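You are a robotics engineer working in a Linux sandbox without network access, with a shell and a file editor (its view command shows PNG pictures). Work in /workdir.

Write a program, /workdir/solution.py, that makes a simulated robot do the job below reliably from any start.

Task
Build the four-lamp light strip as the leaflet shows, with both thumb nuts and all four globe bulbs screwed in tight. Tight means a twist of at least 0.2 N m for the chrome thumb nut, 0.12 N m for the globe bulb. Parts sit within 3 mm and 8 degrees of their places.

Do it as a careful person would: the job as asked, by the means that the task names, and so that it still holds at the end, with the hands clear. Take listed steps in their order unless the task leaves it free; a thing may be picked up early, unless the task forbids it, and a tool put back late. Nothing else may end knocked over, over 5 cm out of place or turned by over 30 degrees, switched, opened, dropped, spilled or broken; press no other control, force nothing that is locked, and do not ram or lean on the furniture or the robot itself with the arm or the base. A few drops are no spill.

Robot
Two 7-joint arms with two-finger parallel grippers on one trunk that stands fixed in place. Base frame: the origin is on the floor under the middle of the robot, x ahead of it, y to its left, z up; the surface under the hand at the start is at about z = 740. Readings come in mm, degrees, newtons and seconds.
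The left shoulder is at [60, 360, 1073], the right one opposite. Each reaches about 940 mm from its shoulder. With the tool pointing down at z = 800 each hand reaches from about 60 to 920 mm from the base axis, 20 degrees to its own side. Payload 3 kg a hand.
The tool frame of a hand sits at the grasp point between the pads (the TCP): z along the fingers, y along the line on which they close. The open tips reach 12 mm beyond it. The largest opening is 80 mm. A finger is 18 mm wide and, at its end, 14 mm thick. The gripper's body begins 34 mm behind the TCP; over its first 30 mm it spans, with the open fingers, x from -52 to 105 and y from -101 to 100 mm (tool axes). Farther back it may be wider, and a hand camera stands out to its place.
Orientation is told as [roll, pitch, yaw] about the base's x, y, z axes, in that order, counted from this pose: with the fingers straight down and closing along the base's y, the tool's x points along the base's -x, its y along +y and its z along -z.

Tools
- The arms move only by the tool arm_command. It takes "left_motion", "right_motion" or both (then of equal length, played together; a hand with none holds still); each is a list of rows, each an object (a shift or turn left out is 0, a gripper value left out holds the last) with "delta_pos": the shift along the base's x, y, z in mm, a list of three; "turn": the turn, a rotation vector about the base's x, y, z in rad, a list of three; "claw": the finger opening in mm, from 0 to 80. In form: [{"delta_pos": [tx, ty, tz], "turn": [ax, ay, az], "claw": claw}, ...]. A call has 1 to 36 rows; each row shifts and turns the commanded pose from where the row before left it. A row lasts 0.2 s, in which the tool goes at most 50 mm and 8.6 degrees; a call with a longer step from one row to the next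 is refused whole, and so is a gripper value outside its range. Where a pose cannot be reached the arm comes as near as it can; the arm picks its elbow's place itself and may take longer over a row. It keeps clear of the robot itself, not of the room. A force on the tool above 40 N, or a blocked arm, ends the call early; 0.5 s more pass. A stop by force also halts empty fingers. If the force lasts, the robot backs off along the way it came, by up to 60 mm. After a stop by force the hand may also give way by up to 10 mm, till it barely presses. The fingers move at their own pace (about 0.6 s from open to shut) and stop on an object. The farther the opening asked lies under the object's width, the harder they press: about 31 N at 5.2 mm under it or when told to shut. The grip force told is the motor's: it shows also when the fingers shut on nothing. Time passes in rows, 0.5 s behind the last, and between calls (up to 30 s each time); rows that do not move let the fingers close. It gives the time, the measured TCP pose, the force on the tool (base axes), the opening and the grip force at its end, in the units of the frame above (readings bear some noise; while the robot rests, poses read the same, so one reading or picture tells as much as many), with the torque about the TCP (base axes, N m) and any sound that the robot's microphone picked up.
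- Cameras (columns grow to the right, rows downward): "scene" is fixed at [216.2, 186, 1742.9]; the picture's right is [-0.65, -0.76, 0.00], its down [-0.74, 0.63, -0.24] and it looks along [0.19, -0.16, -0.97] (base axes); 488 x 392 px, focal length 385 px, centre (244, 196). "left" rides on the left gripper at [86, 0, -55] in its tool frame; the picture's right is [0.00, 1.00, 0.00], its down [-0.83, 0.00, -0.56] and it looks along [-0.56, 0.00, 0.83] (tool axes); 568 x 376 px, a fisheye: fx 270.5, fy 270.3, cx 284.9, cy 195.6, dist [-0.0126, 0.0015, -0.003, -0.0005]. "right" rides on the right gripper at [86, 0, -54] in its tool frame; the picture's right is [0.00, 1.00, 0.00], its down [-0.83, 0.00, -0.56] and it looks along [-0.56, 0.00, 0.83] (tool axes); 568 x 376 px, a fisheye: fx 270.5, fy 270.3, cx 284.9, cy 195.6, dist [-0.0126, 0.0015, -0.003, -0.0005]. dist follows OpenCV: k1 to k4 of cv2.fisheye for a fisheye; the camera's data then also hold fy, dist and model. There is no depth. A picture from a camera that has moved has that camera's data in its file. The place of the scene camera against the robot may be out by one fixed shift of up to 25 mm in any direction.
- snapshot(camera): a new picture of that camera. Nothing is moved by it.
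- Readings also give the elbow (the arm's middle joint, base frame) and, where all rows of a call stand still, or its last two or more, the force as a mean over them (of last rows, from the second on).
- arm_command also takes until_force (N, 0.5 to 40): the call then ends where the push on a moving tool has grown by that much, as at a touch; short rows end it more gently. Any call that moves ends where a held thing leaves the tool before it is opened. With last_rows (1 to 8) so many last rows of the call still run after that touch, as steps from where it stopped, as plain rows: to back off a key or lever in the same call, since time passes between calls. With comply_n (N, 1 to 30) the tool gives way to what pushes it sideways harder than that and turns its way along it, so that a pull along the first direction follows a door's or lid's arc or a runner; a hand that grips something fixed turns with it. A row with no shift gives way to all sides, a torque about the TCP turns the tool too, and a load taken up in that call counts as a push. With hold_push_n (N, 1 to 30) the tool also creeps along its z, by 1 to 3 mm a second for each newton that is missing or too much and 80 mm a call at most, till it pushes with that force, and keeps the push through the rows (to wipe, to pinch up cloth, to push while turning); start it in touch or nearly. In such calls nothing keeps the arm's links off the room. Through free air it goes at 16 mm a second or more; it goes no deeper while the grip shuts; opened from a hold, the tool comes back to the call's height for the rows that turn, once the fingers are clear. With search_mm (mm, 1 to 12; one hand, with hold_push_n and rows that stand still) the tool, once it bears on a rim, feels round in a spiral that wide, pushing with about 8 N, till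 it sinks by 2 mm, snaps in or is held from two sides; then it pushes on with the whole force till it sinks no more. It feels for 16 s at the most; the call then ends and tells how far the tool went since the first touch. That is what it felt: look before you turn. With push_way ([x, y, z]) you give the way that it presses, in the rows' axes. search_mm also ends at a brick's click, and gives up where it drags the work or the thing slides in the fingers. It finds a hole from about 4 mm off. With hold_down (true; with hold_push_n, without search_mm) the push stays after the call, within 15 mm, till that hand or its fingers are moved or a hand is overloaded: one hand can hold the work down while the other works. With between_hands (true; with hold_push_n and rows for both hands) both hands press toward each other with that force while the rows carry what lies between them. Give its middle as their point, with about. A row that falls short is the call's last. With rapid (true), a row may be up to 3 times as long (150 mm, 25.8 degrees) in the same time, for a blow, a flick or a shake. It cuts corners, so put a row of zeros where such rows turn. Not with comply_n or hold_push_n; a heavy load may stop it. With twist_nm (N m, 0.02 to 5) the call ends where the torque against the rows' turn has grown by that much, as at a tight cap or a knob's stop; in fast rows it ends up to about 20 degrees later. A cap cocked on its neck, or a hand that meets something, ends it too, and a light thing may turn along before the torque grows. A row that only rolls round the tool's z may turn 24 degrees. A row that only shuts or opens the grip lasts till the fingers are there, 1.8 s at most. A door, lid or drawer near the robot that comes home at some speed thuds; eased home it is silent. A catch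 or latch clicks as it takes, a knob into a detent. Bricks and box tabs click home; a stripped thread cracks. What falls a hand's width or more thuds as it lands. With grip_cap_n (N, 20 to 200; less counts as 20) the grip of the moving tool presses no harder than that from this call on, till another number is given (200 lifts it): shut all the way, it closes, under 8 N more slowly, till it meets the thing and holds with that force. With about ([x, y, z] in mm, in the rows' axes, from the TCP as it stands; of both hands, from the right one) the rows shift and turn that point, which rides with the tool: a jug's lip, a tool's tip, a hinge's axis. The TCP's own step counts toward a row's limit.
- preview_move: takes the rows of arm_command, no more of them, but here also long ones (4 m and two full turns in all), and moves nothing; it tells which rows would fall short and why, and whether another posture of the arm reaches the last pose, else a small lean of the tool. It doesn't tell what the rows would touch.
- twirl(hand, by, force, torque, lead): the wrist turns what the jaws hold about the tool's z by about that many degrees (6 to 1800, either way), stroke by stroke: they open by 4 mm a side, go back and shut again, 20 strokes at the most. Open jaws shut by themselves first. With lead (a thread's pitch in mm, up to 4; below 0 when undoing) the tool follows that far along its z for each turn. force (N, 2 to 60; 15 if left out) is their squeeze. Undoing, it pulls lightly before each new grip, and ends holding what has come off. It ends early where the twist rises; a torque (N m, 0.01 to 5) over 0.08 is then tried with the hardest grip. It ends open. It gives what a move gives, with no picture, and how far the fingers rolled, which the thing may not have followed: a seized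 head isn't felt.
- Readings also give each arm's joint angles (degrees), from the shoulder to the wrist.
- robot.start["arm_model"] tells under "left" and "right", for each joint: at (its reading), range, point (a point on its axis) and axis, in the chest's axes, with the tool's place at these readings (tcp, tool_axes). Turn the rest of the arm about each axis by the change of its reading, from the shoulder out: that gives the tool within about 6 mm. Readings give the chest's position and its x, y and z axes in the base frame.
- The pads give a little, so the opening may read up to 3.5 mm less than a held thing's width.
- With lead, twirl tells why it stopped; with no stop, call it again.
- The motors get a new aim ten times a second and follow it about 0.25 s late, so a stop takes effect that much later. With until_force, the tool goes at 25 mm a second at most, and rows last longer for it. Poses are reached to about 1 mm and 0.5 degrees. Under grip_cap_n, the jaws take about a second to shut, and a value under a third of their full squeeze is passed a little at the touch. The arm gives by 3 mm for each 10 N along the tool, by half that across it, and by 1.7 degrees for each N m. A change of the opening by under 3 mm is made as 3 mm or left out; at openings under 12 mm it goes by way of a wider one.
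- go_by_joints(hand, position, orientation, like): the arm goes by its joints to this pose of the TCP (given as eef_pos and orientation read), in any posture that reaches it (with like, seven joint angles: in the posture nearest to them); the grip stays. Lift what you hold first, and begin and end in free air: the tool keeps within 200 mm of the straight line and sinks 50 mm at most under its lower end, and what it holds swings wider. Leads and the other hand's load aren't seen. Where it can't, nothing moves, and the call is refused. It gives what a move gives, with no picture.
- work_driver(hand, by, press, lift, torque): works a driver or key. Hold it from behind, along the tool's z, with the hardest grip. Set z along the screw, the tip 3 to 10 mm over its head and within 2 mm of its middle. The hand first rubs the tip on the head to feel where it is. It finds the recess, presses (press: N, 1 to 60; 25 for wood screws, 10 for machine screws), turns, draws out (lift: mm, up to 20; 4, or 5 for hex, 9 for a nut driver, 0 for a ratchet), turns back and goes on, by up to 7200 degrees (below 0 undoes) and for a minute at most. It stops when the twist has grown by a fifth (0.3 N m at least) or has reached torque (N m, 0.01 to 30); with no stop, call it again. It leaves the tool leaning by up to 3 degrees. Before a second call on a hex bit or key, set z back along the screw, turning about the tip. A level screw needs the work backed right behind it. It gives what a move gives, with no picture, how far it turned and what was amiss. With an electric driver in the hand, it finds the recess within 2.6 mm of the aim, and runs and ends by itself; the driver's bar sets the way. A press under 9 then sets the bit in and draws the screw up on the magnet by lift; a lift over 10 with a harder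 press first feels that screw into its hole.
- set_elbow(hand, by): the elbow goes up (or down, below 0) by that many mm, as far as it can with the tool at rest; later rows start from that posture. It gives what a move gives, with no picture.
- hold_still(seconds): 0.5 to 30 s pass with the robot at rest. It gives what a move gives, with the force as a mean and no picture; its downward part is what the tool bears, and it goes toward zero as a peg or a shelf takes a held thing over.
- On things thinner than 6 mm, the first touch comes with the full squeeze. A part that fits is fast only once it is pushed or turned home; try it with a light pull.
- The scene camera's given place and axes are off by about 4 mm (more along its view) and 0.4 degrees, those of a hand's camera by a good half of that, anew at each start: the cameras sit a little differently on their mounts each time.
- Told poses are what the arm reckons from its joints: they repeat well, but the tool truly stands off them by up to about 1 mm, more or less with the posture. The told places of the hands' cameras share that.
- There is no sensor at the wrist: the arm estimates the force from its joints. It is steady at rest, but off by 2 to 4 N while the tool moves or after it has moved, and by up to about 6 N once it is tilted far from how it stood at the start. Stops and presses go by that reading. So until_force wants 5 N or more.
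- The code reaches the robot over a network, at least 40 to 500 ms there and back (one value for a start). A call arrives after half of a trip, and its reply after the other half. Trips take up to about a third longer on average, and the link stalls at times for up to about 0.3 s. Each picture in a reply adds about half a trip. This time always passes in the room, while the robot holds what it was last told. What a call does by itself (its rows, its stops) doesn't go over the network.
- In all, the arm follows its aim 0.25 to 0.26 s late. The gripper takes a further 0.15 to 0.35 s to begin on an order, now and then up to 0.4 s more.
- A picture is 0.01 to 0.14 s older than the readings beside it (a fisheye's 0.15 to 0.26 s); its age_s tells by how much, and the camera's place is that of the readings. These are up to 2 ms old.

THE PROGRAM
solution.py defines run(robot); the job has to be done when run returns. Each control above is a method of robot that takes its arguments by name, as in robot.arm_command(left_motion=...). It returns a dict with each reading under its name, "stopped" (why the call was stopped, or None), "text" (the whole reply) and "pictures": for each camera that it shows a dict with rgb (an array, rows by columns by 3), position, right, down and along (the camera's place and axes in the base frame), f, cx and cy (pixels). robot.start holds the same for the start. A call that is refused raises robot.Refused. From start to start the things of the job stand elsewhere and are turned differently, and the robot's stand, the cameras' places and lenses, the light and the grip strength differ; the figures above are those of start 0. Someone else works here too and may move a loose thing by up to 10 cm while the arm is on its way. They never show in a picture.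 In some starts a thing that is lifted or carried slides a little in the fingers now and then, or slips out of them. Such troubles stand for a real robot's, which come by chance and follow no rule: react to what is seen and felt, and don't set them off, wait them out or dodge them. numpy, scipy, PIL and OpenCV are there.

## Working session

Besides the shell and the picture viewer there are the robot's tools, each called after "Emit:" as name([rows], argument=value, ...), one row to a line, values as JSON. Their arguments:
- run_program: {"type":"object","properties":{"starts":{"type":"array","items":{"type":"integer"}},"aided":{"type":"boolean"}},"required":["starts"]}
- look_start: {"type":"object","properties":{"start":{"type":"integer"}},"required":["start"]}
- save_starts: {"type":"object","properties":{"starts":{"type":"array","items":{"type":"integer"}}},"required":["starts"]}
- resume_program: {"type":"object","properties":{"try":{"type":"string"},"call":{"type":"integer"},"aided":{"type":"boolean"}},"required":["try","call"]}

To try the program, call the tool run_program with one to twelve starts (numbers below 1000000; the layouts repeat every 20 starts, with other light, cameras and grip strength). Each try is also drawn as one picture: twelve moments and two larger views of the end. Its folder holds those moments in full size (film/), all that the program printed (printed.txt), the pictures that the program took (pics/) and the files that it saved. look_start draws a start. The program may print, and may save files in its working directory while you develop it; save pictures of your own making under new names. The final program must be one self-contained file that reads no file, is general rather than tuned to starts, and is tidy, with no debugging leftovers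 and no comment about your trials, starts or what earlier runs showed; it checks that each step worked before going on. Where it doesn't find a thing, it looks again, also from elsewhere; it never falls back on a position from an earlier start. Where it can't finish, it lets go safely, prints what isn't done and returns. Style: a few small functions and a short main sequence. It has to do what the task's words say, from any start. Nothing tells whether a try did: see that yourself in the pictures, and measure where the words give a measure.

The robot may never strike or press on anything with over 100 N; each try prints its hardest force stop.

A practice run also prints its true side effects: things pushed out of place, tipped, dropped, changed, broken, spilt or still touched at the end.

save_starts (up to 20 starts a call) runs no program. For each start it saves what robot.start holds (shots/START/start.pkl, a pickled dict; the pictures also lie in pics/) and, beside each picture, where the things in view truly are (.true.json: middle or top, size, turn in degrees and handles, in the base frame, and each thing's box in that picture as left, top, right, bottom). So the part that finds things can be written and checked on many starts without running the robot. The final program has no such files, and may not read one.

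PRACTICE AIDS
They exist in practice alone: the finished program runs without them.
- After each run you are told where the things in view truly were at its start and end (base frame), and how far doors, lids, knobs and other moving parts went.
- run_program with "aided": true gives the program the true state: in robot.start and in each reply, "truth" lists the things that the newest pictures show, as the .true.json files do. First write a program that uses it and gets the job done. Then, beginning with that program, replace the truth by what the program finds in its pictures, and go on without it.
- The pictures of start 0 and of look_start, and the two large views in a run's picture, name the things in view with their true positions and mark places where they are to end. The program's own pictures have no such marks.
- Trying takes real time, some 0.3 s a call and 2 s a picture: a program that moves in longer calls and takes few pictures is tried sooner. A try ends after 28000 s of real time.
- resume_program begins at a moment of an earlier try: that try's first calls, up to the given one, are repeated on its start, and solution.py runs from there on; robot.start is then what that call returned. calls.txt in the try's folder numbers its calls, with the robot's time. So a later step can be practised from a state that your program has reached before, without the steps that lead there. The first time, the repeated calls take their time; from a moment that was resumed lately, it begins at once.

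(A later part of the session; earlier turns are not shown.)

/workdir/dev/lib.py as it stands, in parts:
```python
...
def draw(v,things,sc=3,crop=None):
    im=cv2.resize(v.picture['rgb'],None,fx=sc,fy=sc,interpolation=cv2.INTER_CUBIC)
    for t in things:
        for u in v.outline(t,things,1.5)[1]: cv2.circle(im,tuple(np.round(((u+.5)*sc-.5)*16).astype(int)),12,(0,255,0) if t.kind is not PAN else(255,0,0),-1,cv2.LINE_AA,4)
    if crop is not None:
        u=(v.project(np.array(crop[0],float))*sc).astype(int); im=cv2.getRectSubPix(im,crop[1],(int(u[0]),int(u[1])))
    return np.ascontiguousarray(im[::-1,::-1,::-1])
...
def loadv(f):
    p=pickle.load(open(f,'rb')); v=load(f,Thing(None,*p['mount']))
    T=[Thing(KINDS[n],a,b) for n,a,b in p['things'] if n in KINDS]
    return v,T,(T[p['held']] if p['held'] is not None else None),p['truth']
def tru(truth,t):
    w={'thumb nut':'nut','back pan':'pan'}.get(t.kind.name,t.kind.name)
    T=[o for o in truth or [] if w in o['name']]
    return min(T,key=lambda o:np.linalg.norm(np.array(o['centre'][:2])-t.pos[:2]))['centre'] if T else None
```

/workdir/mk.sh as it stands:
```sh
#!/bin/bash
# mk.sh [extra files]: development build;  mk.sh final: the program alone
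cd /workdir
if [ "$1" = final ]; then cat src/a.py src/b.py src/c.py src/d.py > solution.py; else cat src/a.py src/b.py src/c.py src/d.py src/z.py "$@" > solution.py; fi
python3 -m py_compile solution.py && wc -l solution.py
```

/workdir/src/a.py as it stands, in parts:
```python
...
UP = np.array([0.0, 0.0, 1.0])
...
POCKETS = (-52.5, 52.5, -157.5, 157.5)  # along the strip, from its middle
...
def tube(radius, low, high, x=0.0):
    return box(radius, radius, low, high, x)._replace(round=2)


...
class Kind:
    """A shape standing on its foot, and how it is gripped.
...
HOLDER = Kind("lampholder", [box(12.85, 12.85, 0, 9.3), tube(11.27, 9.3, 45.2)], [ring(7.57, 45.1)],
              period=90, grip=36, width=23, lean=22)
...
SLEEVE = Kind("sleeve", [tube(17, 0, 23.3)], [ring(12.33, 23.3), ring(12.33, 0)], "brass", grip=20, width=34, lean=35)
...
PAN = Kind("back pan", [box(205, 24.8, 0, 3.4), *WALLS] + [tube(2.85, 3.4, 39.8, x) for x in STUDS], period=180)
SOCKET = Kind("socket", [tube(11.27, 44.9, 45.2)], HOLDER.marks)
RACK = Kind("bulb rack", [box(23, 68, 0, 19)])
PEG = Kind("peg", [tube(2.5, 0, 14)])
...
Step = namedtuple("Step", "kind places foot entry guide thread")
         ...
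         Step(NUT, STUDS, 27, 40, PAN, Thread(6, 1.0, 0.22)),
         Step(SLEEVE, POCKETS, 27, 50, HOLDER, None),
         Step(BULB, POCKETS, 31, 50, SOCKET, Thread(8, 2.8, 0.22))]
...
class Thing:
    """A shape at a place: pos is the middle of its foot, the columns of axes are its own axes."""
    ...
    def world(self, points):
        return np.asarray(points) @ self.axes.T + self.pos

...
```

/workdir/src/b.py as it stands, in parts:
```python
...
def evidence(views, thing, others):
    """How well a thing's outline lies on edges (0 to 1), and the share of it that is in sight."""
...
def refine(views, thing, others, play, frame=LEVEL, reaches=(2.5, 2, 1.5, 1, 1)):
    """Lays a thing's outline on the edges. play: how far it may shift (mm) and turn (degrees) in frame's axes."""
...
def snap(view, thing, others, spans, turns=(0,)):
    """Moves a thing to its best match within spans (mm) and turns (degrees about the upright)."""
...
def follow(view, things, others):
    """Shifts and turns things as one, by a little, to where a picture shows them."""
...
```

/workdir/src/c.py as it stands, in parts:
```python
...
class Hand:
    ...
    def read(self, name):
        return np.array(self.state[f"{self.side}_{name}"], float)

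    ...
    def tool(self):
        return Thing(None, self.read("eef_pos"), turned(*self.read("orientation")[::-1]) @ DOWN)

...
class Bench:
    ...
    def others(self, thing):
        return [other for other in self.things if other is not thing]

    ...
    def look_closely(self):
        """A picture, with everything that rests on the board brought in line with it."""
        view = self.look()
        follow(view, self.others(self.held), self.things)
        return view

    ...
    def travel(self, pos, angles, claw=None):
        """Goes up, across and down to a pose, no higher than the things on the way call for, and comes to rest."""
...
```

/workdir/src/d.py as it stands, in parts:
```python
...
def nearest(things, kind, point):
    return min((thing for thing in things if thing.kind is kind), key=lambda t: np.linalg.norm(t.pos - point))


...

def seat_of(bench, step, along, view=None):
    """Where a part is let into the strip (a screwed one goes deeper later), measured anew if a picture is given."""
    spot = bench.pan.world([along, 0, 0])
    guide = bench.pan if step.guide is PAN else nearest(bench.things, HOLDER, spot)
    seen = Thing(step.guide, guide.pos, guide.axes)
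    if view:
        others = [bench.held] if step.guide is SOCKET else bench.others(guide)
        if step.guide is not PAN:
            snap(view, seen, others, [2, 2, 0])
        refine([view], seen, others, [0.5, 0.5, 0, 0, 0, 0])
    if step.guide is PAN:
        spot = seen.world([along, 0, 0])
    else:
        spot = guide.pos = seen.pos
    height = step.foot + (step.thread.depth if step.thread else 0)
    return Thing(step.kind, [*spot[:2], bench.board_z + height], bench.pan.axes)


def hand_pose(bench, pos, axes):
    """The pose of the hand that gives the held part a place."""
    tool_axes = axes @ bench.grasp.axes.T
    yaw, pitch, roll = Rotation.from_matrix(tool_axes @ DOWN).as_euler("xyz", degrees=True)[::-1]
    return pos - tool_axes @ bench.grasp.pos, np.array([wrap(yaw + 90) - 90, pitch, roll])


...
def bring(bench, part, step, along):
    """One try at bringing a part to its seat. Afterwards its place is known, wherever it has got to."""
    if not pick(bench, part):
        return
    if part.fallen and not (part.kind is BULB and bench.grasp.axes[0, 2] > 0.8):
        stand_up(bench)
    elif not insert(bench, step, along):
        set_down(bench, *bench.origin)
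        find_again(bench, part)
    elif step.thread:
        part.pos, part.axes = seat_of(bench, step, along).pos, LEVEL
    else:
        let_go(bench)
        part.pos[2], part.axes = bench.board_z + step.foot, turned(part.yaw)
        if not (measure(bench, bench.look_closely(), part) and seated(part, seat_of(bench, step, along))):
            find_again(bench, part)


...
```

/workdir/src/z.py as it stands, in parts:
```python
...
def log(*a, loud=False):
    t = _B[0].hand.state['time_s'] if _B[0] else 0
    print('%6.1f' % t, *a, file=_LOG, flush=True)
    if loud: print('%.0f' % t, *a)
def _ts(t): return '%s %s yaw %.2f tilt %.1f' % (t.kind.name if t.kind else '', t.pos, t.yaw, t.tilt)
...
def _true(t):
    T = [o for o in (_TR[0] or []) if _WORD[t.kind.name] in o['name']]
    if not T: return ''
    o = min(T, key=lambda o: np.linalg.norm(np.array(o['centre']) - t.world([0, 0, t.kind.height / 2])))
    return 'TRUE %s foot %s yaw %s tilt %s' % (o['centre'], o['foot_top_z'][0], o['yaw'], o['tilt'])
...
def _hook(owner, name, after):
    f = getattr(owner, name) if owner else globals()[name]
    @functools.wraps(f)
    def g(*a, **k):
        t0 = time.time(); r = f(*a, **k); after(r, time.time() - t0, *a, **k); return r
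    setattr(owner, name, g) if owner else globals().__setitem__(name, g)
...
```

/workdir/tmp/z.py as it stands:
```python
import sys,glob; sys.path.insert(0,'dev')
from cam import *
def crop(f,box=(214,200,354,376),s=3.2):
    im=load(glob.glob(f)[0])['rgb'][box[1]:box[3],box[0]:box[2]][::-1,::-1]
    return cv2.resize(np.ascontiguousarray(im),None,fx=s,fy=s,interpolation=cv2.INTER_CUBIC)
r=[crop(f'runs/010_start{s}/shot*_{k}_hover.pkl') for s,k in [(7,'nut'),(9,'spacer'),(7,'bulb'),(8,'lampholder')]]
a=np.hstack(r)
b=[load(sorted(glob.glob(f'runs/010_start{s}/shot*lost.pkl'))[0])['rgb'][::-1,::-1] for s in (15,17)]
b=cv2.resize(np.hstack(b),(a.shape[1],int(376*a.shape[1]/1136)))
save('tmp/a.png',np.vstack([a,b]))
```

```bash
cd /workdir; cat src/z.py; cat dev/e_cover.py; cat dev/t11.py; cat dev/lib.py; ls runs | tail -30; ls runs/014_start3 | head -20
```

```text
# ---- development wrapper
import pickle, time, functools
np.set_printoptions(precision=2, suppress=True, linewidth=200)
_LOG = open('log.txt', 'w'); _B = [None]; _N = [0]; _TR = [None]
def log(*a, loud=False):
    t = _B[0].hand.state['time_s'] if _B[0] else 0
    print('%6.1f' % t, *a, file=_LOG, flush=True)
    if loud: print('%.0f' % t, *a)
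def _ts(t): return '%s %s yaw %.2f tilt %.1f' % (t.kind.name if t.kind else '', t.pos, t.yaw, t.tilt)
_WORD = {'lampholder': 'lampholder', 'spacer': 'spacer', 'thumb nut': 'nut', 'sleeve': 'sleeve', 'bulb': 'bulb', 'cover': 'cover', 'back pan': 'pan'}
def _true(t):
    T = [o for o in (_TR[0] or []) if _WORD[t.kind.name] in o['name']]
    if not T: return ''
    o = min(T, key=lambda o: np.linalg.norm(np.array(o['centre']) - t.world([0, 0, t.kind.height / 2])))
    return 'TRUE %s foot %s yaw %s tilt %s' % (o['centre'], o['foot_top_z'][0], o['yaw'], o['tilt'])
def _look(self):
    rep = self.robot.snapshot(camera='left'); p = rep['pictures']['left']; _TR[0] = rep.get('truth')
    v = View(p, self.hand.tool, float(self.hand.read('opening')), self.mount)
    d = dict(p); d['state'] = {k: x for k, x in self.hand.state.items() if k != 'pictures'}; d['truth'] = _TR[0]
    d['things'] = [(t.kind.name, t.pos.copy(), t.axes.copy()) for t in self.things]; d['mount'] = (self.mount.pos, self.mount.axes)
    d['held'] = self.things.index(self.held) if self.held else None
    pickle.dump(d, open('v%03d.pkl' % _N[0], 'wb')); log('look', _N[0], v.tool.pos, self.hand.read('orientation'), 'cmd', self.hand.pos, self.hand.angles); _N[0] += 1
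    return v
Bench.look = _look
def _hook(owner, name, after):
    f = getattr(owner, name) if owner else globals()[name]
    @functools.wraps(f)
    def g(*a, **k):
        t0 = time.time(); r = f(*a, **k); after(r, time.time() - t0, *a, **k); return r
    setattr(owner, name, g) if owner else globals().__setitem__(name, g)
_hook(Bench, '__init__', lambda r, dt, b, robot: _B.__setitem__(0, b))
def _extra(st): return ' | '.join(l[:230] for l in st['text'].split('\n') if not l.startswith(('stops so far', 'time_s', 'left_', 'right_', 'chest', 'left joints', 'right joints', 'truth')))
def _send(r, dt, h, rows, **g):
    x = _extra(h.state)
    if x and not g: log('  reply', h.read('eef_pos'), h.read('opening'), x, loud=not r)
_hook(Hand, 'send', _send)
_hook(Bench, 'lower', lambda r, dt, b, z, **k: log('  lower', '%.1f' % z, r, b.hand.read('eef_pos'), 'F', b.hand.read('force'), _extra(b.hand.state)[:110]))
_hook(Hand, 'twirl', lambda r, dt, h, t: log('  twirl', r, h.read('eef_pos'), h.read('orientation'), h.angles, _extra(h.state)))
_hook(None, 'survey', lambda r, dt, b: log('survey %.0fs' % dt, 'mount', b.mount.pos, 'board %.2f' % b.board_z, _ts(b.pan)))
_hook(None, 'search', lambda r, dt, v, kind, *a, **k: log('  search %.0fs' % dt, [('%.2f' % s, _ts(t)) for s, t in r]))
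_hook(None, 'find_again', lambda r, dt, b, p: log('FOUND AGAIN', _ts(p), _true(p), loud=True))
_hook(None, 'measure', lambda r, dt, b, v, p: log('  measure', r, _ts(p), np.array(evidence([v], p, b.others(p) if p in b.things else [])), _true(p)))
_hook(Bench, 'hold', lambda r, dt, b, p: log('  hold', b.width, b.grasp.pos))
_hook(None, 'measure_grasp', lambda r, dt, b, v: log('  grasp', b.grasp.pos, 'axis', b.grasp.axes[:, 2] * 57.3, _ts(v.tool.carrying(b.grasp)), np.array(evidence([v], v.tool.carrying(b.grasp), b.others(b.held))), _true(b.held)))
_hook(None, 'seat_of', lambda r, dt, b, s, a, view=None: view and log('  seat', _ts(r)))
_hook(None, 'insert', lambda r, dt, b, s, a: log('  inserted', r))
_hook(None, 'place', lambda r, dt, b, s, a: log('DONE', s.kind.name, a, 'real %.0fs' % dt))
_hook(None, 'screw_in', lambda r, dt, b, p, t: log('TIGHT', 'real %.0fs' % dt))
_hook(None, 'nip_up', lambda r, dt, h: log('  nip', r))
_hook(None, 'follow', lambda r, dt, v, T, O: log('  follow', _ts(T[0])))
_hook(Hand, 'turn_exactly', lambda r, dt, h, y: log('  exact %.2f' % y, h.read('orientation'), h.read('eef_pos')))
_hook(Hand, 'wobble_down', lambda r, dt, h, y: log('  wobble', h.read('eef_pos'), h.read('force'), h.read('ft_torque'), _extra(h.state)[:60]))
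def run(robot):
    bench = Bench(robot)
    Hand(robot, "right").move([400, -420, TABLE_Z + 310])
    survey(bench)
    for step in STEPS[:2]:
        for along in step.places: place(bench, step, along)
    for k in range(5):
        cover = place(bench, STEPS[2], 0.0)
        origin = bench.origin
        bench.loose.append(cover)
        if k < 4:
            pick(bench, cover); set_down(bench, *origin); cover.axes = turned(cover.yaw); cover.pos[2] = bench.board_z
    clear_away(bench)
exec(open('/workdir/dev/lib.py').read())
import glob
for run in ('014_start2','014_start3'):
  for f in sorted(glob.glob(f'runs/{run}/v*.pkl'))[50:]:
    v,T,held,truth=loadv(f)
    if not held or held.kind not in(SLEEVE,BULB): continue
    S=[t for t in T if t.kind is not RACK]
    follow(v,[t for t in S if t is not held],S)
    h=min((t for t in T if t.kind is HOLDER),key=lambda t:np.linalg.norm(t.pos-held.pos))
    g=Thing(HOLDER if held.kind is SLEEVE else SOCKET,h.pos,h.axes); O=[t for t in S if t is not h] if held.kind is SLEEVE else [held]
    snap(v,g,O,[2,2,0]); s=g.pos[:2].copy(); refine([v],g,O,[.5,.5,0,0,0,0])
    print(f[-7:-4],held.kind.name,h.pos[:2],s,g.pos[:2],'%.2f'%evidence([v],g,O)[0],tru(truth,h))
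import pickle,glob,time,sys
exec(open('/workdir/src/a.py').read()+open('/workdir/src/b.py').read())
np.set_printoptions(precision=2,suppress=True,linewidth=170)
DOWN=np.diag([-1.,1.,-1.])
def load(f,mount):
    p=pickle.load(open(f,'rb')); st=p['state']
    return View(p,Thing(None,st['left_eef_pos'],turned(*st['left_orientation'][::-1])@DOWN),st['left_opening'],mount)
def layout():
    R=turned(90)
    T=[Thing(HOLDER,(333,y,752),R) for y in(220,155,-55,-120)]+[Thing(SPACER,(333,y,752)) for y in(85,15)]+[Thing(NUT,(397,y,752)) for y in(85,15)]
    T+=[Thing(SLEEVE,(397,y,752)) for y in(222,155,-55,-122)]+[Thing(BULB,(x,y,752)) for x in(335,419) for y in(295,-195)]
    return T+[Thing(COVER,(573,50,752),R),Thing(PAN,(485,50,752),R)]
def err(t,T):
    o=min([o for o in T if o.kind is t.kind],key=lambda o:np.linalg.norm(o.pos-t.pos)); return t.pos-o.pos
def draw(v,things,sc=3,crop=None):
    im=cv2.resize(v.picture['rgb'],None,fx=sc,fy=sc,interpolation=cv2.INTER_CUBIC)
    for t in things:
        for u in v.outline(t,things,1.5)[1]: cv2.circle(im,tuple(np.round(((u+.5)*sc-.5)*16).astype(int)),12,(0,255,0) if t.kind is not PAN else(255,0,0),-1,cv2.LINE_AA,4)
    if crop is not None:
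        u=(v.project(np.array(crop[0],float))*sc).astype(int); im=cv2.getRectSubPix(im,crop[1],(int(u[0]),int(u[1])))
    return np.ascontiguousarray(im[::-1,::-1,::-1])
KINDS={k.name:k for k in globals().values() if isinstance(k,Kind)} if False else {}
for _k in list(globals().values()):
    if isinstance(_k,Kind): KINDS[_k.name]=_k
def loadv(f):
    p=pickle.load(open(f,'rb')); v=load(f,Thing(None,*p['mount']))
    T=[Thing(KINDS[n],a,b) for n,a,b in p['things'] if n in KINDS]
    return v,T,(T[p['held']] if p['held'] is not None else None),p['truth']
def tru(truth,t):
    w={'thumb nut':'nut','back pan':'pan'}.get(t.kind.name,t.kind.name)
    T=[o for o in truth or [] if w in o['name']]
    return min(T,key=lambda o:np.linalg.norm(np.array(o['centre'][:2])-t.pos[:2]))['centre'] if T else None
010_start11
010_start12
010_start13
010_start14
010_start15
010_start16
010_start17
010_start22
010_start7
010_start8
010_start9
011_start0
011_start1
011_start2
011_start3
011_start4
011_start5
012_start0
012_start1
013_start0
014_start0
014_start1
014_start2
014_start3
015_start2
016_start0
017_start0
018_start0
019_start0
020_start3
calls.txt
film
film.png
log.txt
pics
printed.txt
solution.py
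v000.pkl
v001.pkl
v002.pkl
v003.pkl
v004.pkl
v005.pkl
v006.pkl
v007.pkl
v008.pkl
v009.pkl
v010.pkl
v011.pkl
v012.pkl
```

View /workdir/start0/pics/000_scene.png

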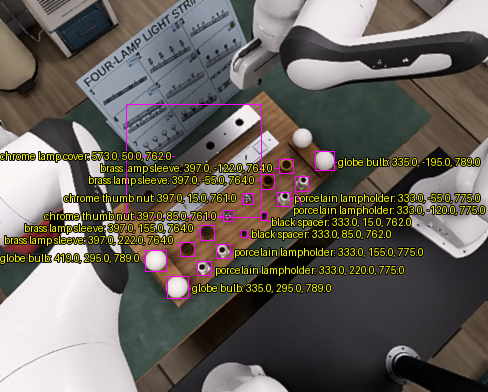

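```bash
cd /workdir; python3 dev/t11.py; grep -n "survey\|DONE" runs/014_start3/log.txt | head -30
```

```text
058 sleeve [484.24  -3.18] [483.24  -4.18] [483.24  -4.09] 0.66 [483.0, -3.0, 779.0]
059 sleeve [484.34  -3.08] [483.34  -4.08] [483.41  -4.09] 0.67 [483.0, -4.0, 779.0]
060 sleeve [484.21  -3.11] [483.21  -4.11] [483.25  -4.1 ] 0.62 [483.0, -4.0, 779.0]
061 sleeve [484.25  -3.3 ] [483.25  -4.3 ] [483.34  -4.36] 0.61 [484.0, -4.0, 779.0]
062 sleeve [483.94  -3.35] [483.94  -4.35] [483.75  -4.31] 0.66 [484.0, -4.0, 779.0]
063 sleeve [484.25  -3.18] [484.25  -4.18] [484.11  -4.19] 0.68 [484.0, -4.0, 779.0]
064 sleeve [484.14  -3.23] [484.14  -4.23] [484.02  -4.19] 0.65 [484.0, -4.0, 779.0]
068 sleeve [484.6  101.49] [483.6  101.49] [483.77 101.71] 0.54 [484.0, 102.0, 779.0]
072 sleeve [ 484.89 -108.24] [ 483.89 -108.24] [ 483.82 -108.22] 0.52 [484.0, -108.0, 779.0]
073 sleeve [ 484.91 -108.15] [ 483.91 -108.15] [ 483.76 -108.3 ] 0.40 [484.0, -108.0, 779.0]
074 sleeve [ 484.69 -108.1 ] [ 483.69 -108.1 ] [ 483.63 -108.24] 0.40 [484.0, -108.0, 779.0]
075 sleeve [ 484.74 -108.05] [ 483.74 -108.05] [ 483.7 -108.1] 0.45 [484.0, -109.0, 779.0]
076 sleeve [ 484.85 -108.11] [ 483.85 -108.11] [ 483.8 -108.3] 0.45 [484.0, -109.0, 779.0]
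077 sleeve [ 484.85 -108.28] [ 483.85 -108.28] [ 483.78 -108.45] 0.44 [484.0, -109.0, 779.0]
078 sleeve [ 484.79 -108.28] [ 483.79 -108.28] [ 483.8  -108.44] 0.44 [484.0, -109.0, 779.0]
079 sleeve [ 484.77 -108.38] [ 483.77 -108.38] [ 483.72 -108.55] 0.45 [484.0, -109.0, 779.0]
080 sleeve [ 484.9  -108.47] [ 483.9  -108.47] [ 483.92 -108.67] 0.48 [484.0, -109.0, 779.0]
084 sleeve [484.22 207.21] [483.22 208.21] [483.2  207.97] 0.57 [484.0, 207.0, 779.0]
088 bulb [484.38  -3.05] [484.38  -4.05] [484.48  -4.3 ] 0.92 [484.0, -4.0, 779.0]
092 bulb [484.68 101.73] [484.68 100.73] [484.71 100.86] 0.92 [484.0, 101.0, 779.0]
096 bulb [ 484.8  -107.96] [ 484.8  -108.96] [ 484.54 -109.24] 0.93 [484.0, -109.0, 779.0]
100 bulb [484.   206.75] [485.   206.75] [485.19 206.6 ] 0.89 [484.0, 207.0, 779.0]
056 sleeve [483.31  -2.61] [482.31  -3.61] [482.21  -3.35] 0.55 [484.0, -2.0, 779.0]
060 sleeve [484.26 102.71] [482.26 103.71] [482.52 103.73] 0.50 [484.0, 103.0, 779.0]
064 sleeve [ 483.79 -107.75] [ 482.79 -107.75] [ 482.89 -107.98] 0.65 [484.0, -107.0, 779.0]
068 sleeve [484.53 207.33] [483.53 208.33] [483.56 208.41] 0.54 [485.0, 208.0, 779.0]
072 bulb [483.44  -3.38] [483.44  -3.38] [483.32  -3.35] 0.93 [484.0, -2.0, 779.0]
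076 bulb [484.36 102.19] [484.36 102.19] [484.37 102.05] 0.94 [484.0, 102.0, 779.0]
080 bulb [ 483.58 -107.84] [ 483.58 -107.84] [ 483.25 -108.09] 0.93 [484.0, -108.0, 779.0]
084 bulb [484.28 207.14] [484.28 208.14] [483.98 208.17] 0.80 [485.0, 208.0, 779.0]
16:  61.4 survey 136s mount [ 0.08 -1.41  0.94] board 750.71 back pan [484.48  49.55 750.71] yaw 89.99 tilt 0.0
30:  92.2 DONE lampholder -52.5 real 38s
44: 115.3 DONE lampholder 52.5 real 36s
58: 139.5 DONE lampholder -157.5 real 41s
72: 166.1 DONE lampholder 157.5 real 42s
86: 190.4 DONE spacer -105.0 real 36s
100: 214.6 DONE spacer 105.0 real 37s
114: 239.5 DONE cover 0.0 real 36s
143: 506.4 DONE thumb nut -105.0 real 640s
161: 693.6 DONE thumb nut 105.0 real 416s
175: 719.6 DONE sleeve -52.5 real 36s
190: 744.2 DONE sleeve 52.5 real 41s
204: 770.0 DONE sleeve -157.5 real 39s
218: 795.7 DONE sleeve 157.5 real 35s
232: 898.0 DONE bulb -52.5 real 187s
246: 999.9 DONE bulb 52.5 real 181s
260:1102.1 DONE bulb -157.5 real 178s
274:1206.9 DONE bulb 157.5 real 169s
```

```bash
cd /workdir; cat > dev/t12.py <<'E'
exec(open('/workdir/dev/lib.py').read())
ims=[]
for f in ['014_start3/v056','014_start3/v060','014_start2/v058','014_start2/v068']:
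    v,T,held,truth=loadv(f'runs/{f}.pkl')
    S=[t for t in T if t.kind is not RACK]
    follow(v,[t for t in S if t is not held],S)
    h=min((t for t in T if t.kind is HOLDER),key=lambda t:np.linalg.norm(t.pos-held.pos))
    print(f,v.tool.pos,h.pos,held.pos,[o for o in truth if 'lampholder' in o['name'] and abs(o['centre'][1]-h.pos[1])<9])
    a=draw(v,[],8,(h.pos+40*UP,(700,700))); b=draw(v,S,8,(h.pos+40*UP,(700,700)))
    ims.append(np.vstack([a,b]))
cv2.imwrite('m.png',cv2.resize(np.hstack(ims),None,fx=.7,fy=.7,interpolation=cv2.INTER_AREA))
E
python3 dev/t12.py
```

```text
014_start3/v056 [484.3  -4.  836.5] [483.31  -2.61 754.71] [483.79  -4.3  816.81] [{'name': 'porcelain lampholder', 'centre': [484.0, -2.0, 779.0], 'size': [26.0, 26.0, 46.0], 'yaw': -90.0, 'tilt': 0, 'foot_top_z': [756.0, 802.0]}]
014_start3/v060 [484.8 101.3 836.6] [484.26 102.71 754.71] [484.59 101.38 816.71] [{'name': 'porcelain lampholder', 'centre': [484.0, 103.0, 779.0], 'size': [26.0, 26.0, 46.0], 'yaw': -89.0, 'tilt': 0, 'foot_top_z': [756.0, 802.0]}]
014_start2/v058 [485.3  -2.4 836.5] [484.24  -3.18 754.78] [485.11  -2.59 816.58] [{'name': 'porcelain lampholder', 'centre': [483.0, -3.0, 779.0], 'size': [26.0, 26.0, 46.0], 'yaw': -89.0, 'tilt': 0, 'foot_top_z': [756.0, 802.0]}]
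014_start2/v068 [486.1 101.5 836.4] [484.6  101.49 754.78] [485.74 101.71 816.58] [{'name': 'porcelain lampholder', 'centre': [484.0, 102.0, 779.0], 'size': [26.0, 26.0, 46.0], 'yaw': -90.0, 'tilt': 0, 'foot_top_z': [756.0, 802.0]}]
```

View /workdir/m.png

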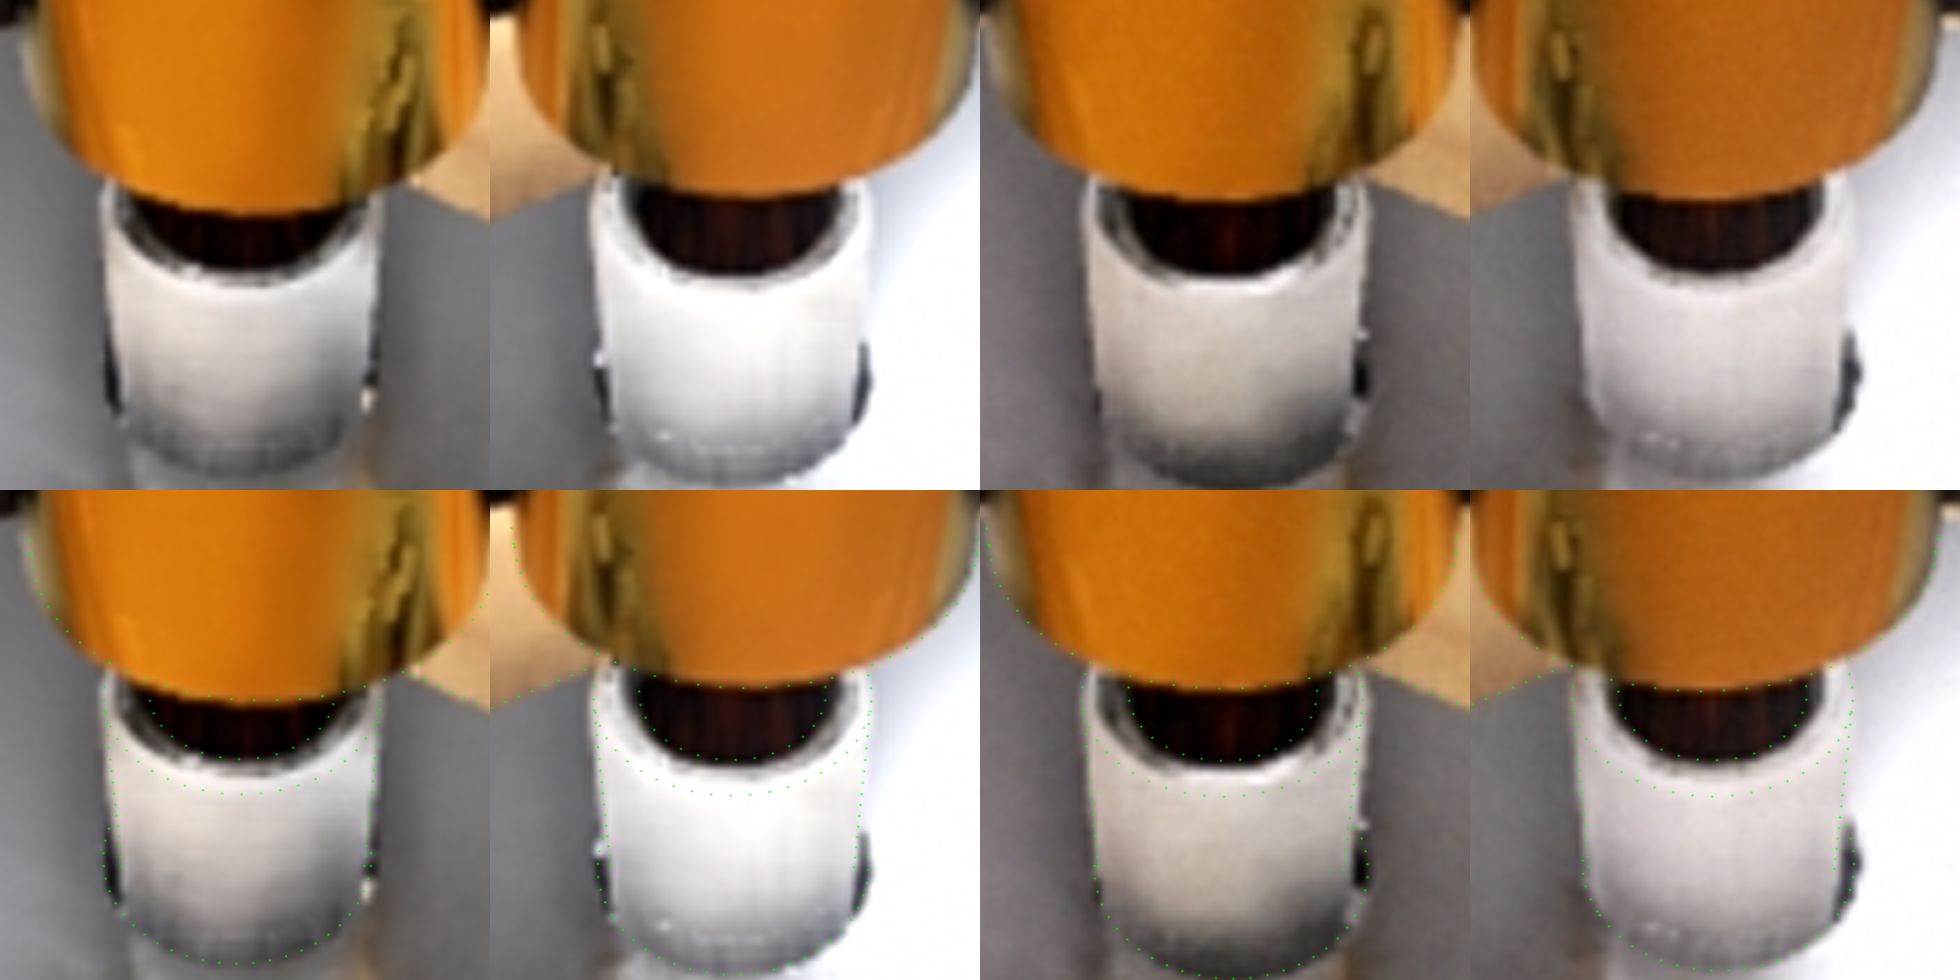

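```bash
cd /workdir; python3 - <<'E'
import re
a=open('src/a.py').read()
a=a.replace('''SOCKET = Kind("socket", [tube(11.27, 44.9, 45.2)], HOLDER.marks)
''','''BARREL = Kind("lampholder's barrel", HOLDER.solids[1:])
SOCKET = Kind("lampholder's socket", [tube(11.27, 44.9, 45.2)], HOLDER.marks)
''').replace("Step(SLEEVE, POCKETS, 27, 50, HOLDER, None)","Step(SLEEVE, POCKETS, 27, 50, BARREL, None)")
open('src/a.py','w').write(a)
d=open('src/d.py').read()
old=d[d.index('def seat_of'):d.index('def hand_pose')]
new='''def seat_of(bench, step, along, view=None):
    """Where a part is let into the strip (a screwed one goes deeper later), measured anew if a picture is given."""
    spot = bench.pan.world([along, 0, 0])
    guide = bench.pan if step.guide is PAN else nearest(bench.things, HOLDER, spot)
    seen = Thing(step.guide, guide.pos, guide.axes)
    if view:
        refine([view], seen, [bench.held] if step.guide is SOCKET else bench.others(guide), [0.5, 0.5, 0, 0, 0, 0])
    spot = seen.world([along * (step.guide is PAN), 0, 0])
    height = step.foot + (step.thread.depth if step.thread else 0)
    return Thing(step.kind, [*spot[:2], bench.board_z + height], bench.pan.axes)


def sight_holder(bench, along):
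    """Measures where a lampholder stands, for it has play in its pocket."""
    holder = nearest(bench.things, HOLDER, bench.pan.world([along, 0, 0]))
    bench.travel(holder.pos + 100 * UP, np.zeros(3))
    view, socket = bench.look_closely(), Thing(SOCKET, holder.pos)
    snap(view, socket, [], [3, 3, 0])
    refine([view], socket, [], [1, 1, 0, 0, 0, 0])
    holder.pos = socket.pos


'''
d=d.replace(old,new)
d=d.replace('''    """One try at bringing a part to its seat. Afterwards its place is known, wherever it has got to."""
''','''    """One try at bringing a part to its seat. Afterwards its place is known, wherever it has got to."""
    if step.guide is not PAN:
        sight_holder(bench, along)
''')
open('src/d.py','w').write(d)
E
cat >> src/z.py <<'E'
_hook(None, 'sight_holder', lambda r, dt, b, a: log('  sight', _ts(nearest(b.things, HOLDER, b.pan.world([a, 0, 0]))), _true(nearest(b.things, HOLDER, b.pan.world([a, 0, 0])))))
E
cat > dev/t11.py <<'E'
exec(open('/workdir/dev/lib.py').read())
import glob
for run in ('014_start2','014_start3'):
  for f in sorted(glob.glob(f'runs/{run}/v*.pkl'))[50:]:
    v,T,held,truth=loadv(f)
    if not held or held.kind not in(SLEEVE,): continue
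    S=[t for t in T if t.kind is not RACK]
    follow(v,[t for t in S if t is not held],S)
    h=min((t for t in T if t.kind is HOLDER),key=lambda t:np.linalg.norm(t.pos-held.pos))
    g=Thing(BARREL,h.pos,h.axes); O=[t for t in S if t is not h]
    refine([v],g,O,[.5,.5,0,0,0,0])
    print(f[-7:-4],held.kind.name,h.pos[:2],g.pos[:2],'%.2f'%evidence([v],g,O)[0],tru(truth,h))
E
python3 dev/t11.py; ./mk.sh dev/e_cover.py
```

```text
058 sleeve [484.24  -3.18] [484.27  -3.27] 0.53 [483.0, -3.0, 779.0]
059 sleeve [484.34  -3.08] [484.38  -3.29] 0.55 [483.0, -4.0, 779.0]
060 sleeve [484.21  -3.11] [484.23  -3.32] 0.54 [483.0, -4.0, 779.0]
061 sleeve [484.25  -3.3 ] [484.25  -3.6 ] 0.56 [484.0, -4.0, 779.0]
062 sleeve [483.94  -3.35] [484.02  -3.56] 0.45 [484.0, -4.0, 779.0]
063 sleeve [484.25  -3.18] [484.45  -3.55] 0.57 [484.0, -4.0, 779.0]
064 sleeve [484.14  -3.23] [484.31  -3.58] 0.57 [484.0, -4.0, 779.0]
068 sleeve [484.6  101.49] [484.54 101.53] 0.44 [484.0, 102.0, 779.0]
072 sleeve [ 484.89 -108.24] [ 484.74 -108.41] 0.35 [484.0, -108.0, 779.0]
073 sleeve [ 484.91 -108.15] [ 484.86 -108.33] 0.21 [484.0, -108.0, 779.0]
074 sleeve [ 484.69 -108.1 ] [ 484.55 -108.36] 0.25 [484.0, -108.0, 779.0]
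075 sleeve [ 484.74 -108.05] [ 484.64 -108.26] 0.30 [484.0, -109.0, 779.0]
076 sleeve [ 484.85 -108.11] [ 484.71 -108.4 ] 0.24 [484.0, -109.0, 779.0]
077 sleeve [ 484.85 -108.28] [ 484.71 -108.59] 0.31 [484.0, -109.0, 779.0]
078 sleeve [ 484.79 -108.28] [ 484.58 -108.59] 0.28 [484.0, -109.0, 779.0]
079 sleeve [ 484.77 -108.38] [ 484.56 -108.69] 0.29 [484.0, -109.0, 779.0]
080 sleeve [ 484.9  -108.47] [ 484.68 -108.79] 0.28 [484.0, -109.0, 779.0]
084 sleeve [484.22 207.21] [484.23 207.29] 0.52 [484.0, 207.0, 779.0]
056 sleeve [483.31  -2.61] [483.21  -2.61] 0.52 [484.0, -2.0, 779.0]
060 sleeve [484.26 102.71] [484.21 102.86] 0.40 [484.0, 103.0, 779.0]
064 sleeve [ 483.79 -107.75] [ 483.62 -107.76] 0.56 [484.0, -107.0, 779.0]
068 sleeve [484.53 207.33] [484.67 207.67] 0.46 [485.0, 208.0, 779.0]
1035 solution.py
```

Emit:
run_program(starts=[0,1,4,5], aided=true)

```text
start 0: the program ran to its end; ended at 487 s after 270 calls; force stops 0; side effects: none; picture: runs/021_start0/film.png
truly, at the start (base frame, mm): porcelain lampholder middle [333.0, 220.0, 775.0], turned -90.0 degrees; brass lamp sleeve middle [397.0, 222.0, 764.0], turned -90.0 degrees; porcelain lampholder middle [333.0, 155.0, 775.0], turned -90.0 degrees; brass lamp sleeve middle [397.0, 155.0, 764.0], turned -90.0 degrees; porcelain lampholder middle [333.0, -55.0, 775.0], turned -90.0 degrees; brass lamp sleeve middle [397.0, -55.0, 764.0], turned -90.0 degrees; porcelain lampholder middle [333.0, -120.0, 775.0], turned -90.0 degrees; brass lamp sleeve middle [397.0, -122.0, 764.0], turned -90.0 degrees; black spacer middle [333.0, 85.0, 762.0], turned -90.0 degrees; black spacer middle [333.0, 15.0, 762.0], turned -90.0 degrees; chrome lamp cover middle [573.0, 50.0, 762.0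], turned -90.0 degrees; chrome thumb nut middle [397.0, 85.0, 761.0], turned -90.0 degrees; chrome thumb nut middle [397.0, 15.0, 761.0], turned -90.0 degrees; globe bulb middle [335.0, 295.0, 789.0], turned -90.0 degrees; globe bulb middle [419.0, 295.0, 789.0], turned -90.0 degrees; globe bulb middle [335.0, -195.0, 789.0], turned -90.0 degrees
truly, at the end (base frame, mm): porcelain lampholder middle [485.0, 207.0, 779.0], turned -90.0 degrees; brass lamp sleeve middle [397.0, 222.0, 764.0], turned -90.0 degrees; porcelain lampholder middle [485.0, 102.0, 779.0], turned -90.0 degrees; brass lamp sleeve middle [397.0, 155.0, 764.0], turned -90.0 degrees; porcelain lampholder middle [485.0, -3.0, 779.0], turned -89.0 degrees; brass lamp sleeve middle [397.0, -55.0, 764.0], turned -90.0 degrees; porcelain lampholder middle [485.0, -108.0, 779.0], turned -180.0 degrees; brass lamp sleeve middle [397.0, -122.0, 764.0], turned -90.0 degrees; black spacer middle [486.0, 154.0, 766.0], turned -146.0 degrees; chrome lamp cover middle [486.0, 50.0, 768.0], turned -90.0 degrees; chrome thumb nut middle [397.0, 85.0, 761.0], turned -90.0 degrees; chrome thumb nut middle [397.0, 15.0, 761.0], turned -90.0 degrees; globe bulb middle [335.0, 295.0, 789.0], turned -90.0 degrees; globe bulb middle [419.0, 295.0, 789.0], turned -90.0 degrees; globe bulb middle [335.0, -195.0, 789.0], turned -90.0 degrees; globe bulb middle [419.0, -195.0, 789.0], turned -90.0 degrees

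start 1: the program ran to its end; ended at 566 s after 274 calls; force stops 0; side effects: none; picture: runs/021_start1/film.png
truly, at the start (base frame, mm): porcelain lampholder middle [333.0, 220.0, 775.0], turned -90.0 degrees; brass lamp sleeve middle [397.0, 222.0, 764.0], turned -90.0 degrees; porcelain lampholder middle [333.0, 155.0, 775.0], turned -90.0 degrees; brass lamp sleeve middle [397.0, 155.0, 764.0], turned -90.0 degrees; porcelain lampholder middle [333.0, -55.0, 775.0], turned -90.0 degrees; brass lamp sleeve middle [397.0, -55.0, 764.0], turned -90.0 degrees; porcelain lampholder middle [333.0, -120.0, 775.0], turned -90.0 degrees; brass lamp sleeve middle [397.0, -122.0, 764.0], turned -90.0 degrees; black spacer middle [333.0, 85.0, 762.0], turned -90.0 degrees; black spacer middle [333.0, 15.0, 762.0], turned -90.0 degrees; chrome lamp cover middle [573.0, 50.0, 762.0], turned -90.0 degrees; chrome thumb nut middle [397.0, 85.0, 761.0], turned -90.0 degrees; chrome thumb nut middle [397.0, 15.0, 761.0], turned -90.0 degrees; globe bulb middle [335.0, 295.0, 789.0], turned -90.0 degrees; globe bulb middle [419.0, 295.0, 789.0], turned -90.0 degrees; globe bulb middle [335.0, -195.0, 789.0], turned -90.0 degrees
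truly, at the end (base frame, mm): porcelain lampholder middle [485.0, 207.0, 779.0], turned -90.0 degrees; brass lamp sleeve middle [397.0, 222.0, 764.0], turned -90.0 degrees; porcelain lampholder middle [485.0, 102.0, 779.0], turned -90.0 degrees; brass lamp sleeve middle [397.0, 155.0, 764.0], turned -90.0 degrees; porcelain lampholder middle [485.0, -3.0, 779.0], turned -89.0 degrees; brass lamp sleeve middle [397.0, -55.0, 764.0], turned -90.0 degrees; porcelain lampholder middle [485.0, -108.0, 779.0], turned 180.0 degrees; brass lamp sleeve middle [397.0, -122.0, 764.0], turned -90.0 degrees; black spacer middle [486.0, 155.0, 766.0], turned -135.0 degrees; chrome lamp cover middle [485.0, 49.0, 768.0], turned -90.0 degrees; chrome thumb nut middle [397.0, 85.0, 761.0], turned -90.0 degrees; chrome thumb nut middle [397.0, 15.0, 761.0], turned -90.0 degrees; globe bulb middle [335.0, 295.0, 789.0], turned -90.0 degrees; globe bulb middle [419.0, 295.0, 789.0], turned -90.0 degrees; globe bulb middle [335.0, -195.0, 789.0], turned -90.0 degrees; globe bulb middle [419.0, -195.0, 789.0], turned -90.0 degrees

start 4: the program ran to its end; ended at 597 s after 306 calls; force stops 0; side effects: none; picture: runs/021_start4/film.png
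truly, at the start (base frame, mm): porcelain lampholder middle [333.0, 220.0, 775.0], turned -90.0 degrees; brass lamp sleeve middle [397.0, 222.0, 764.0], turned -90.0 degrees; porcelain lampholder middle [333.0, 155.0, 775.0], turned -90.0 degrees; brass lamp sleeve middle [397.0, 155.0, 764.0], turned -90.0 degrees; porcelain lampholder middle [333.0, -55.0, 775.0], turned -90.0 degrees; brass lamp sleeve middle [397.0, -55.0, 764.0], turned -90.0 degrees; porcelain lampholder middle [333.0, -120.0, 775.0], turned -90.0 degrees; brass lamp sleeve middle [397.0, -122.0, 764.0], turned -90.0 degrees; black spacer middle [333.0, 85.0, 762.0], turned -90.0 degrees; black spacer middle [333.0, 15.0, 762.0], turned -90.0 degrees; chrome lamp cover middle [573.0, 50.0, 762.0], turned -90.0 degrees; chrome thumb nut middle [397.0, 85.0, 761.0], turned -90.0 degrees; chrome thumb nut middle [397.0, 15.0, 761.0], turned -90.0 degrees; globe bulb middle [335.0, 295.0, 789.0], turned -90.0 degrees; globe bulb middle [419.0, 295.0, 789.0], turned -90.0 degrees; globe bulb middle [335.0, -195.0, 789.0], turned -90.0 degrees
truly, at the end (base frame, mm): porcelain lampholder middle [485.0, 207.0, 779.0], turned -90.0 degrees; brass lamp sleeve middle [397.0, 222.0, 764.0], turned -90.0 degrees; porcelain lampholder middle [485.0, 102.0, 779.0], turned -90.0 degrees; brass lamp sleeve middle [397.0, 155.0, 764.0], turned -90.0 degrees; porcelain lampholder middle [485.0, -3.0, 779.0], turned -90.0 degrees; brass lamp sleeve middle [340.0, -36.0, 764.0], turned -88.0 degrees; porcelain lampholder middle [484.0, -108.0, 779.0], turned -180.0 degrees; brass lamp sleeve middle [397.0, -122.0, 764.0], turned -90.0 degrees; black spacer middle [485.0, 154.0, 766.0], turned -172.0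 degrees; chrome lamp cover middle [485.0, 49.0, 768.0], turned -90.0 degrees; chrome thumb nut middle [397.0, 85.0, 761.0], turned -90.0 degrees; chrome thumb nut middle [397.0, 15.0, 761.0], turned -90.0 degrees; globe bulb middle [335.0, 295.0, 789.0], turned -90.0 degrees; globe bulb middle [419.0, 295.0, 789.0], turned -90.0 degrees; globe bulb middle [335.0, -195.0, 789.0], turned -90.0 degrees; globe bulb middle [419.0, -195.0, 789.0], turned -90.0 degrees
228 FOUND AGAIN sleeve [339.89 -36.75 751.5 ] yaw 1.35 tilt 0.0 TRUE [340.0, -36.0, 764.0] foot 752.0 yaw -88.0 tilt 0
511   reply [574.2  46.9 831.8] 44.3 stopped in row 7 (left hand): the held thing left the tool; the commanded pose is now the measured one
523 FOUND AGAIN cover [574.44  46.01 751.5 ] yaw 89.98 tilt 0.0 TRUE [575.0, 47.0, 762.0] foot 752.0 yaw -90.0 tilt 0

start 5: the program ran to its end; ended at 602 s after 287 calls; force stops 0; side effects: none; picture: runs/021_start5/film.png
truly, at the start (base frame, mm): porcelain lampholder middle [333.0, 220.0, 775.0], turned -90.0 degrees; brass lamp sleeve middle [397.0, 222.0, 764.0], turned -90.0 degrees; porcelain lampholder middle [333.0, 155.0, 775.0], turned -90.0 degrees; brass lamp sleeve middle [397.0, 155.0, 764.0], turned -90.0 degrees; porcelain lampholder middle [333.0, -55.0, 775.0], turned -90.0 degrees; brass lamp sleeve middle [397.0, -55.0, 764.0], turned -90.0 degrees; porcelain lampholder middle [333.0, -120.0, 775.0], turned -90.0 degrees; brass lamp sleeve middle [397.0, -122.0, 764.0], turned -90.0 degrees; black spacer middle [333.0, 85.0, 762.0], turned -90.0 degrees; black spacer middle [333.0, 15.0, 762.0], turned -90.0 degrees; chrome lamp cover middle [573.0, 50.0, 762.0], turned -90.0 degrees; chrome thumb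 nut middle [397.0, 85.0, 761.0], turned -90.0 degrees; chrome thumb nut middle [397.0, 15.0, 761.0], turned -90.0 degrees; globe bulb middle [335.0, 295.0, 789.0], turned -90.0 degrees; globe bulb middle [419.0, 295.0, 789.0], turned -90.0 degrees; globe bulb middle [335.0, -195.0, 789.0], turned -90.0 degrees
truly, at the end (base frame, mm): porcelain lampholder middle [485.0, 207.0, 779.0], turned -90.0 degrees; brass lamp sleeve middle [397.0, 222.0, 764.0], turned -90.0 degrees; porcelain lampholder middle [485.0, 102.0, 779.0], turned -90.0 degrees; brass lamp sleeve middle [397.0, 155.0, 764.0], turned -90.0 degrees; porcelain lampholder middle [485.0, -3.0, 779.0], turned -90.0 degrees; brass lamp sleeve middle [397.0, -55.0, 764.0], turned -90.0 degrees; porcelain lampholder middle [484.0, -108.0, 779.0], turned -180.0 degrees; brass lamp sleeve middle [397.0, -122.0, 764.0], turned -90.0 degrees; black spacer middle [486.0, 155.0, 766.0], turned -45.0 degrees; chrome lamp cover middle [484.0, 49.0, 768.0], turned -90.0 degrees; chrome thumb nut middle [397.0, 85.0, 761.0], turned -90.0 degrees; chrome thumb nut middle [397.0, 15.0, 761.0], turned -90.0 degrees; globe bulb middle [335.0, 295.0, 789.0], turned -90.0 degrees; globe bulb middle [419.0, 295.0, 789.0], turned -90.0 degrees; globe bulb middle [335.0, -195.0, 789.0], turned -90.0 degrees; globe bulb middle [419.0, -195.0, 789.0], turned -90.0 degrees
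127 FOUND AGAIN lampholder [355.75 115.81 750.69] yaw 95.10 tilt 0.0 TRUE [356.0, 116.0, 775.0] foot 752.0 yaw -85.0 tilt 0
```

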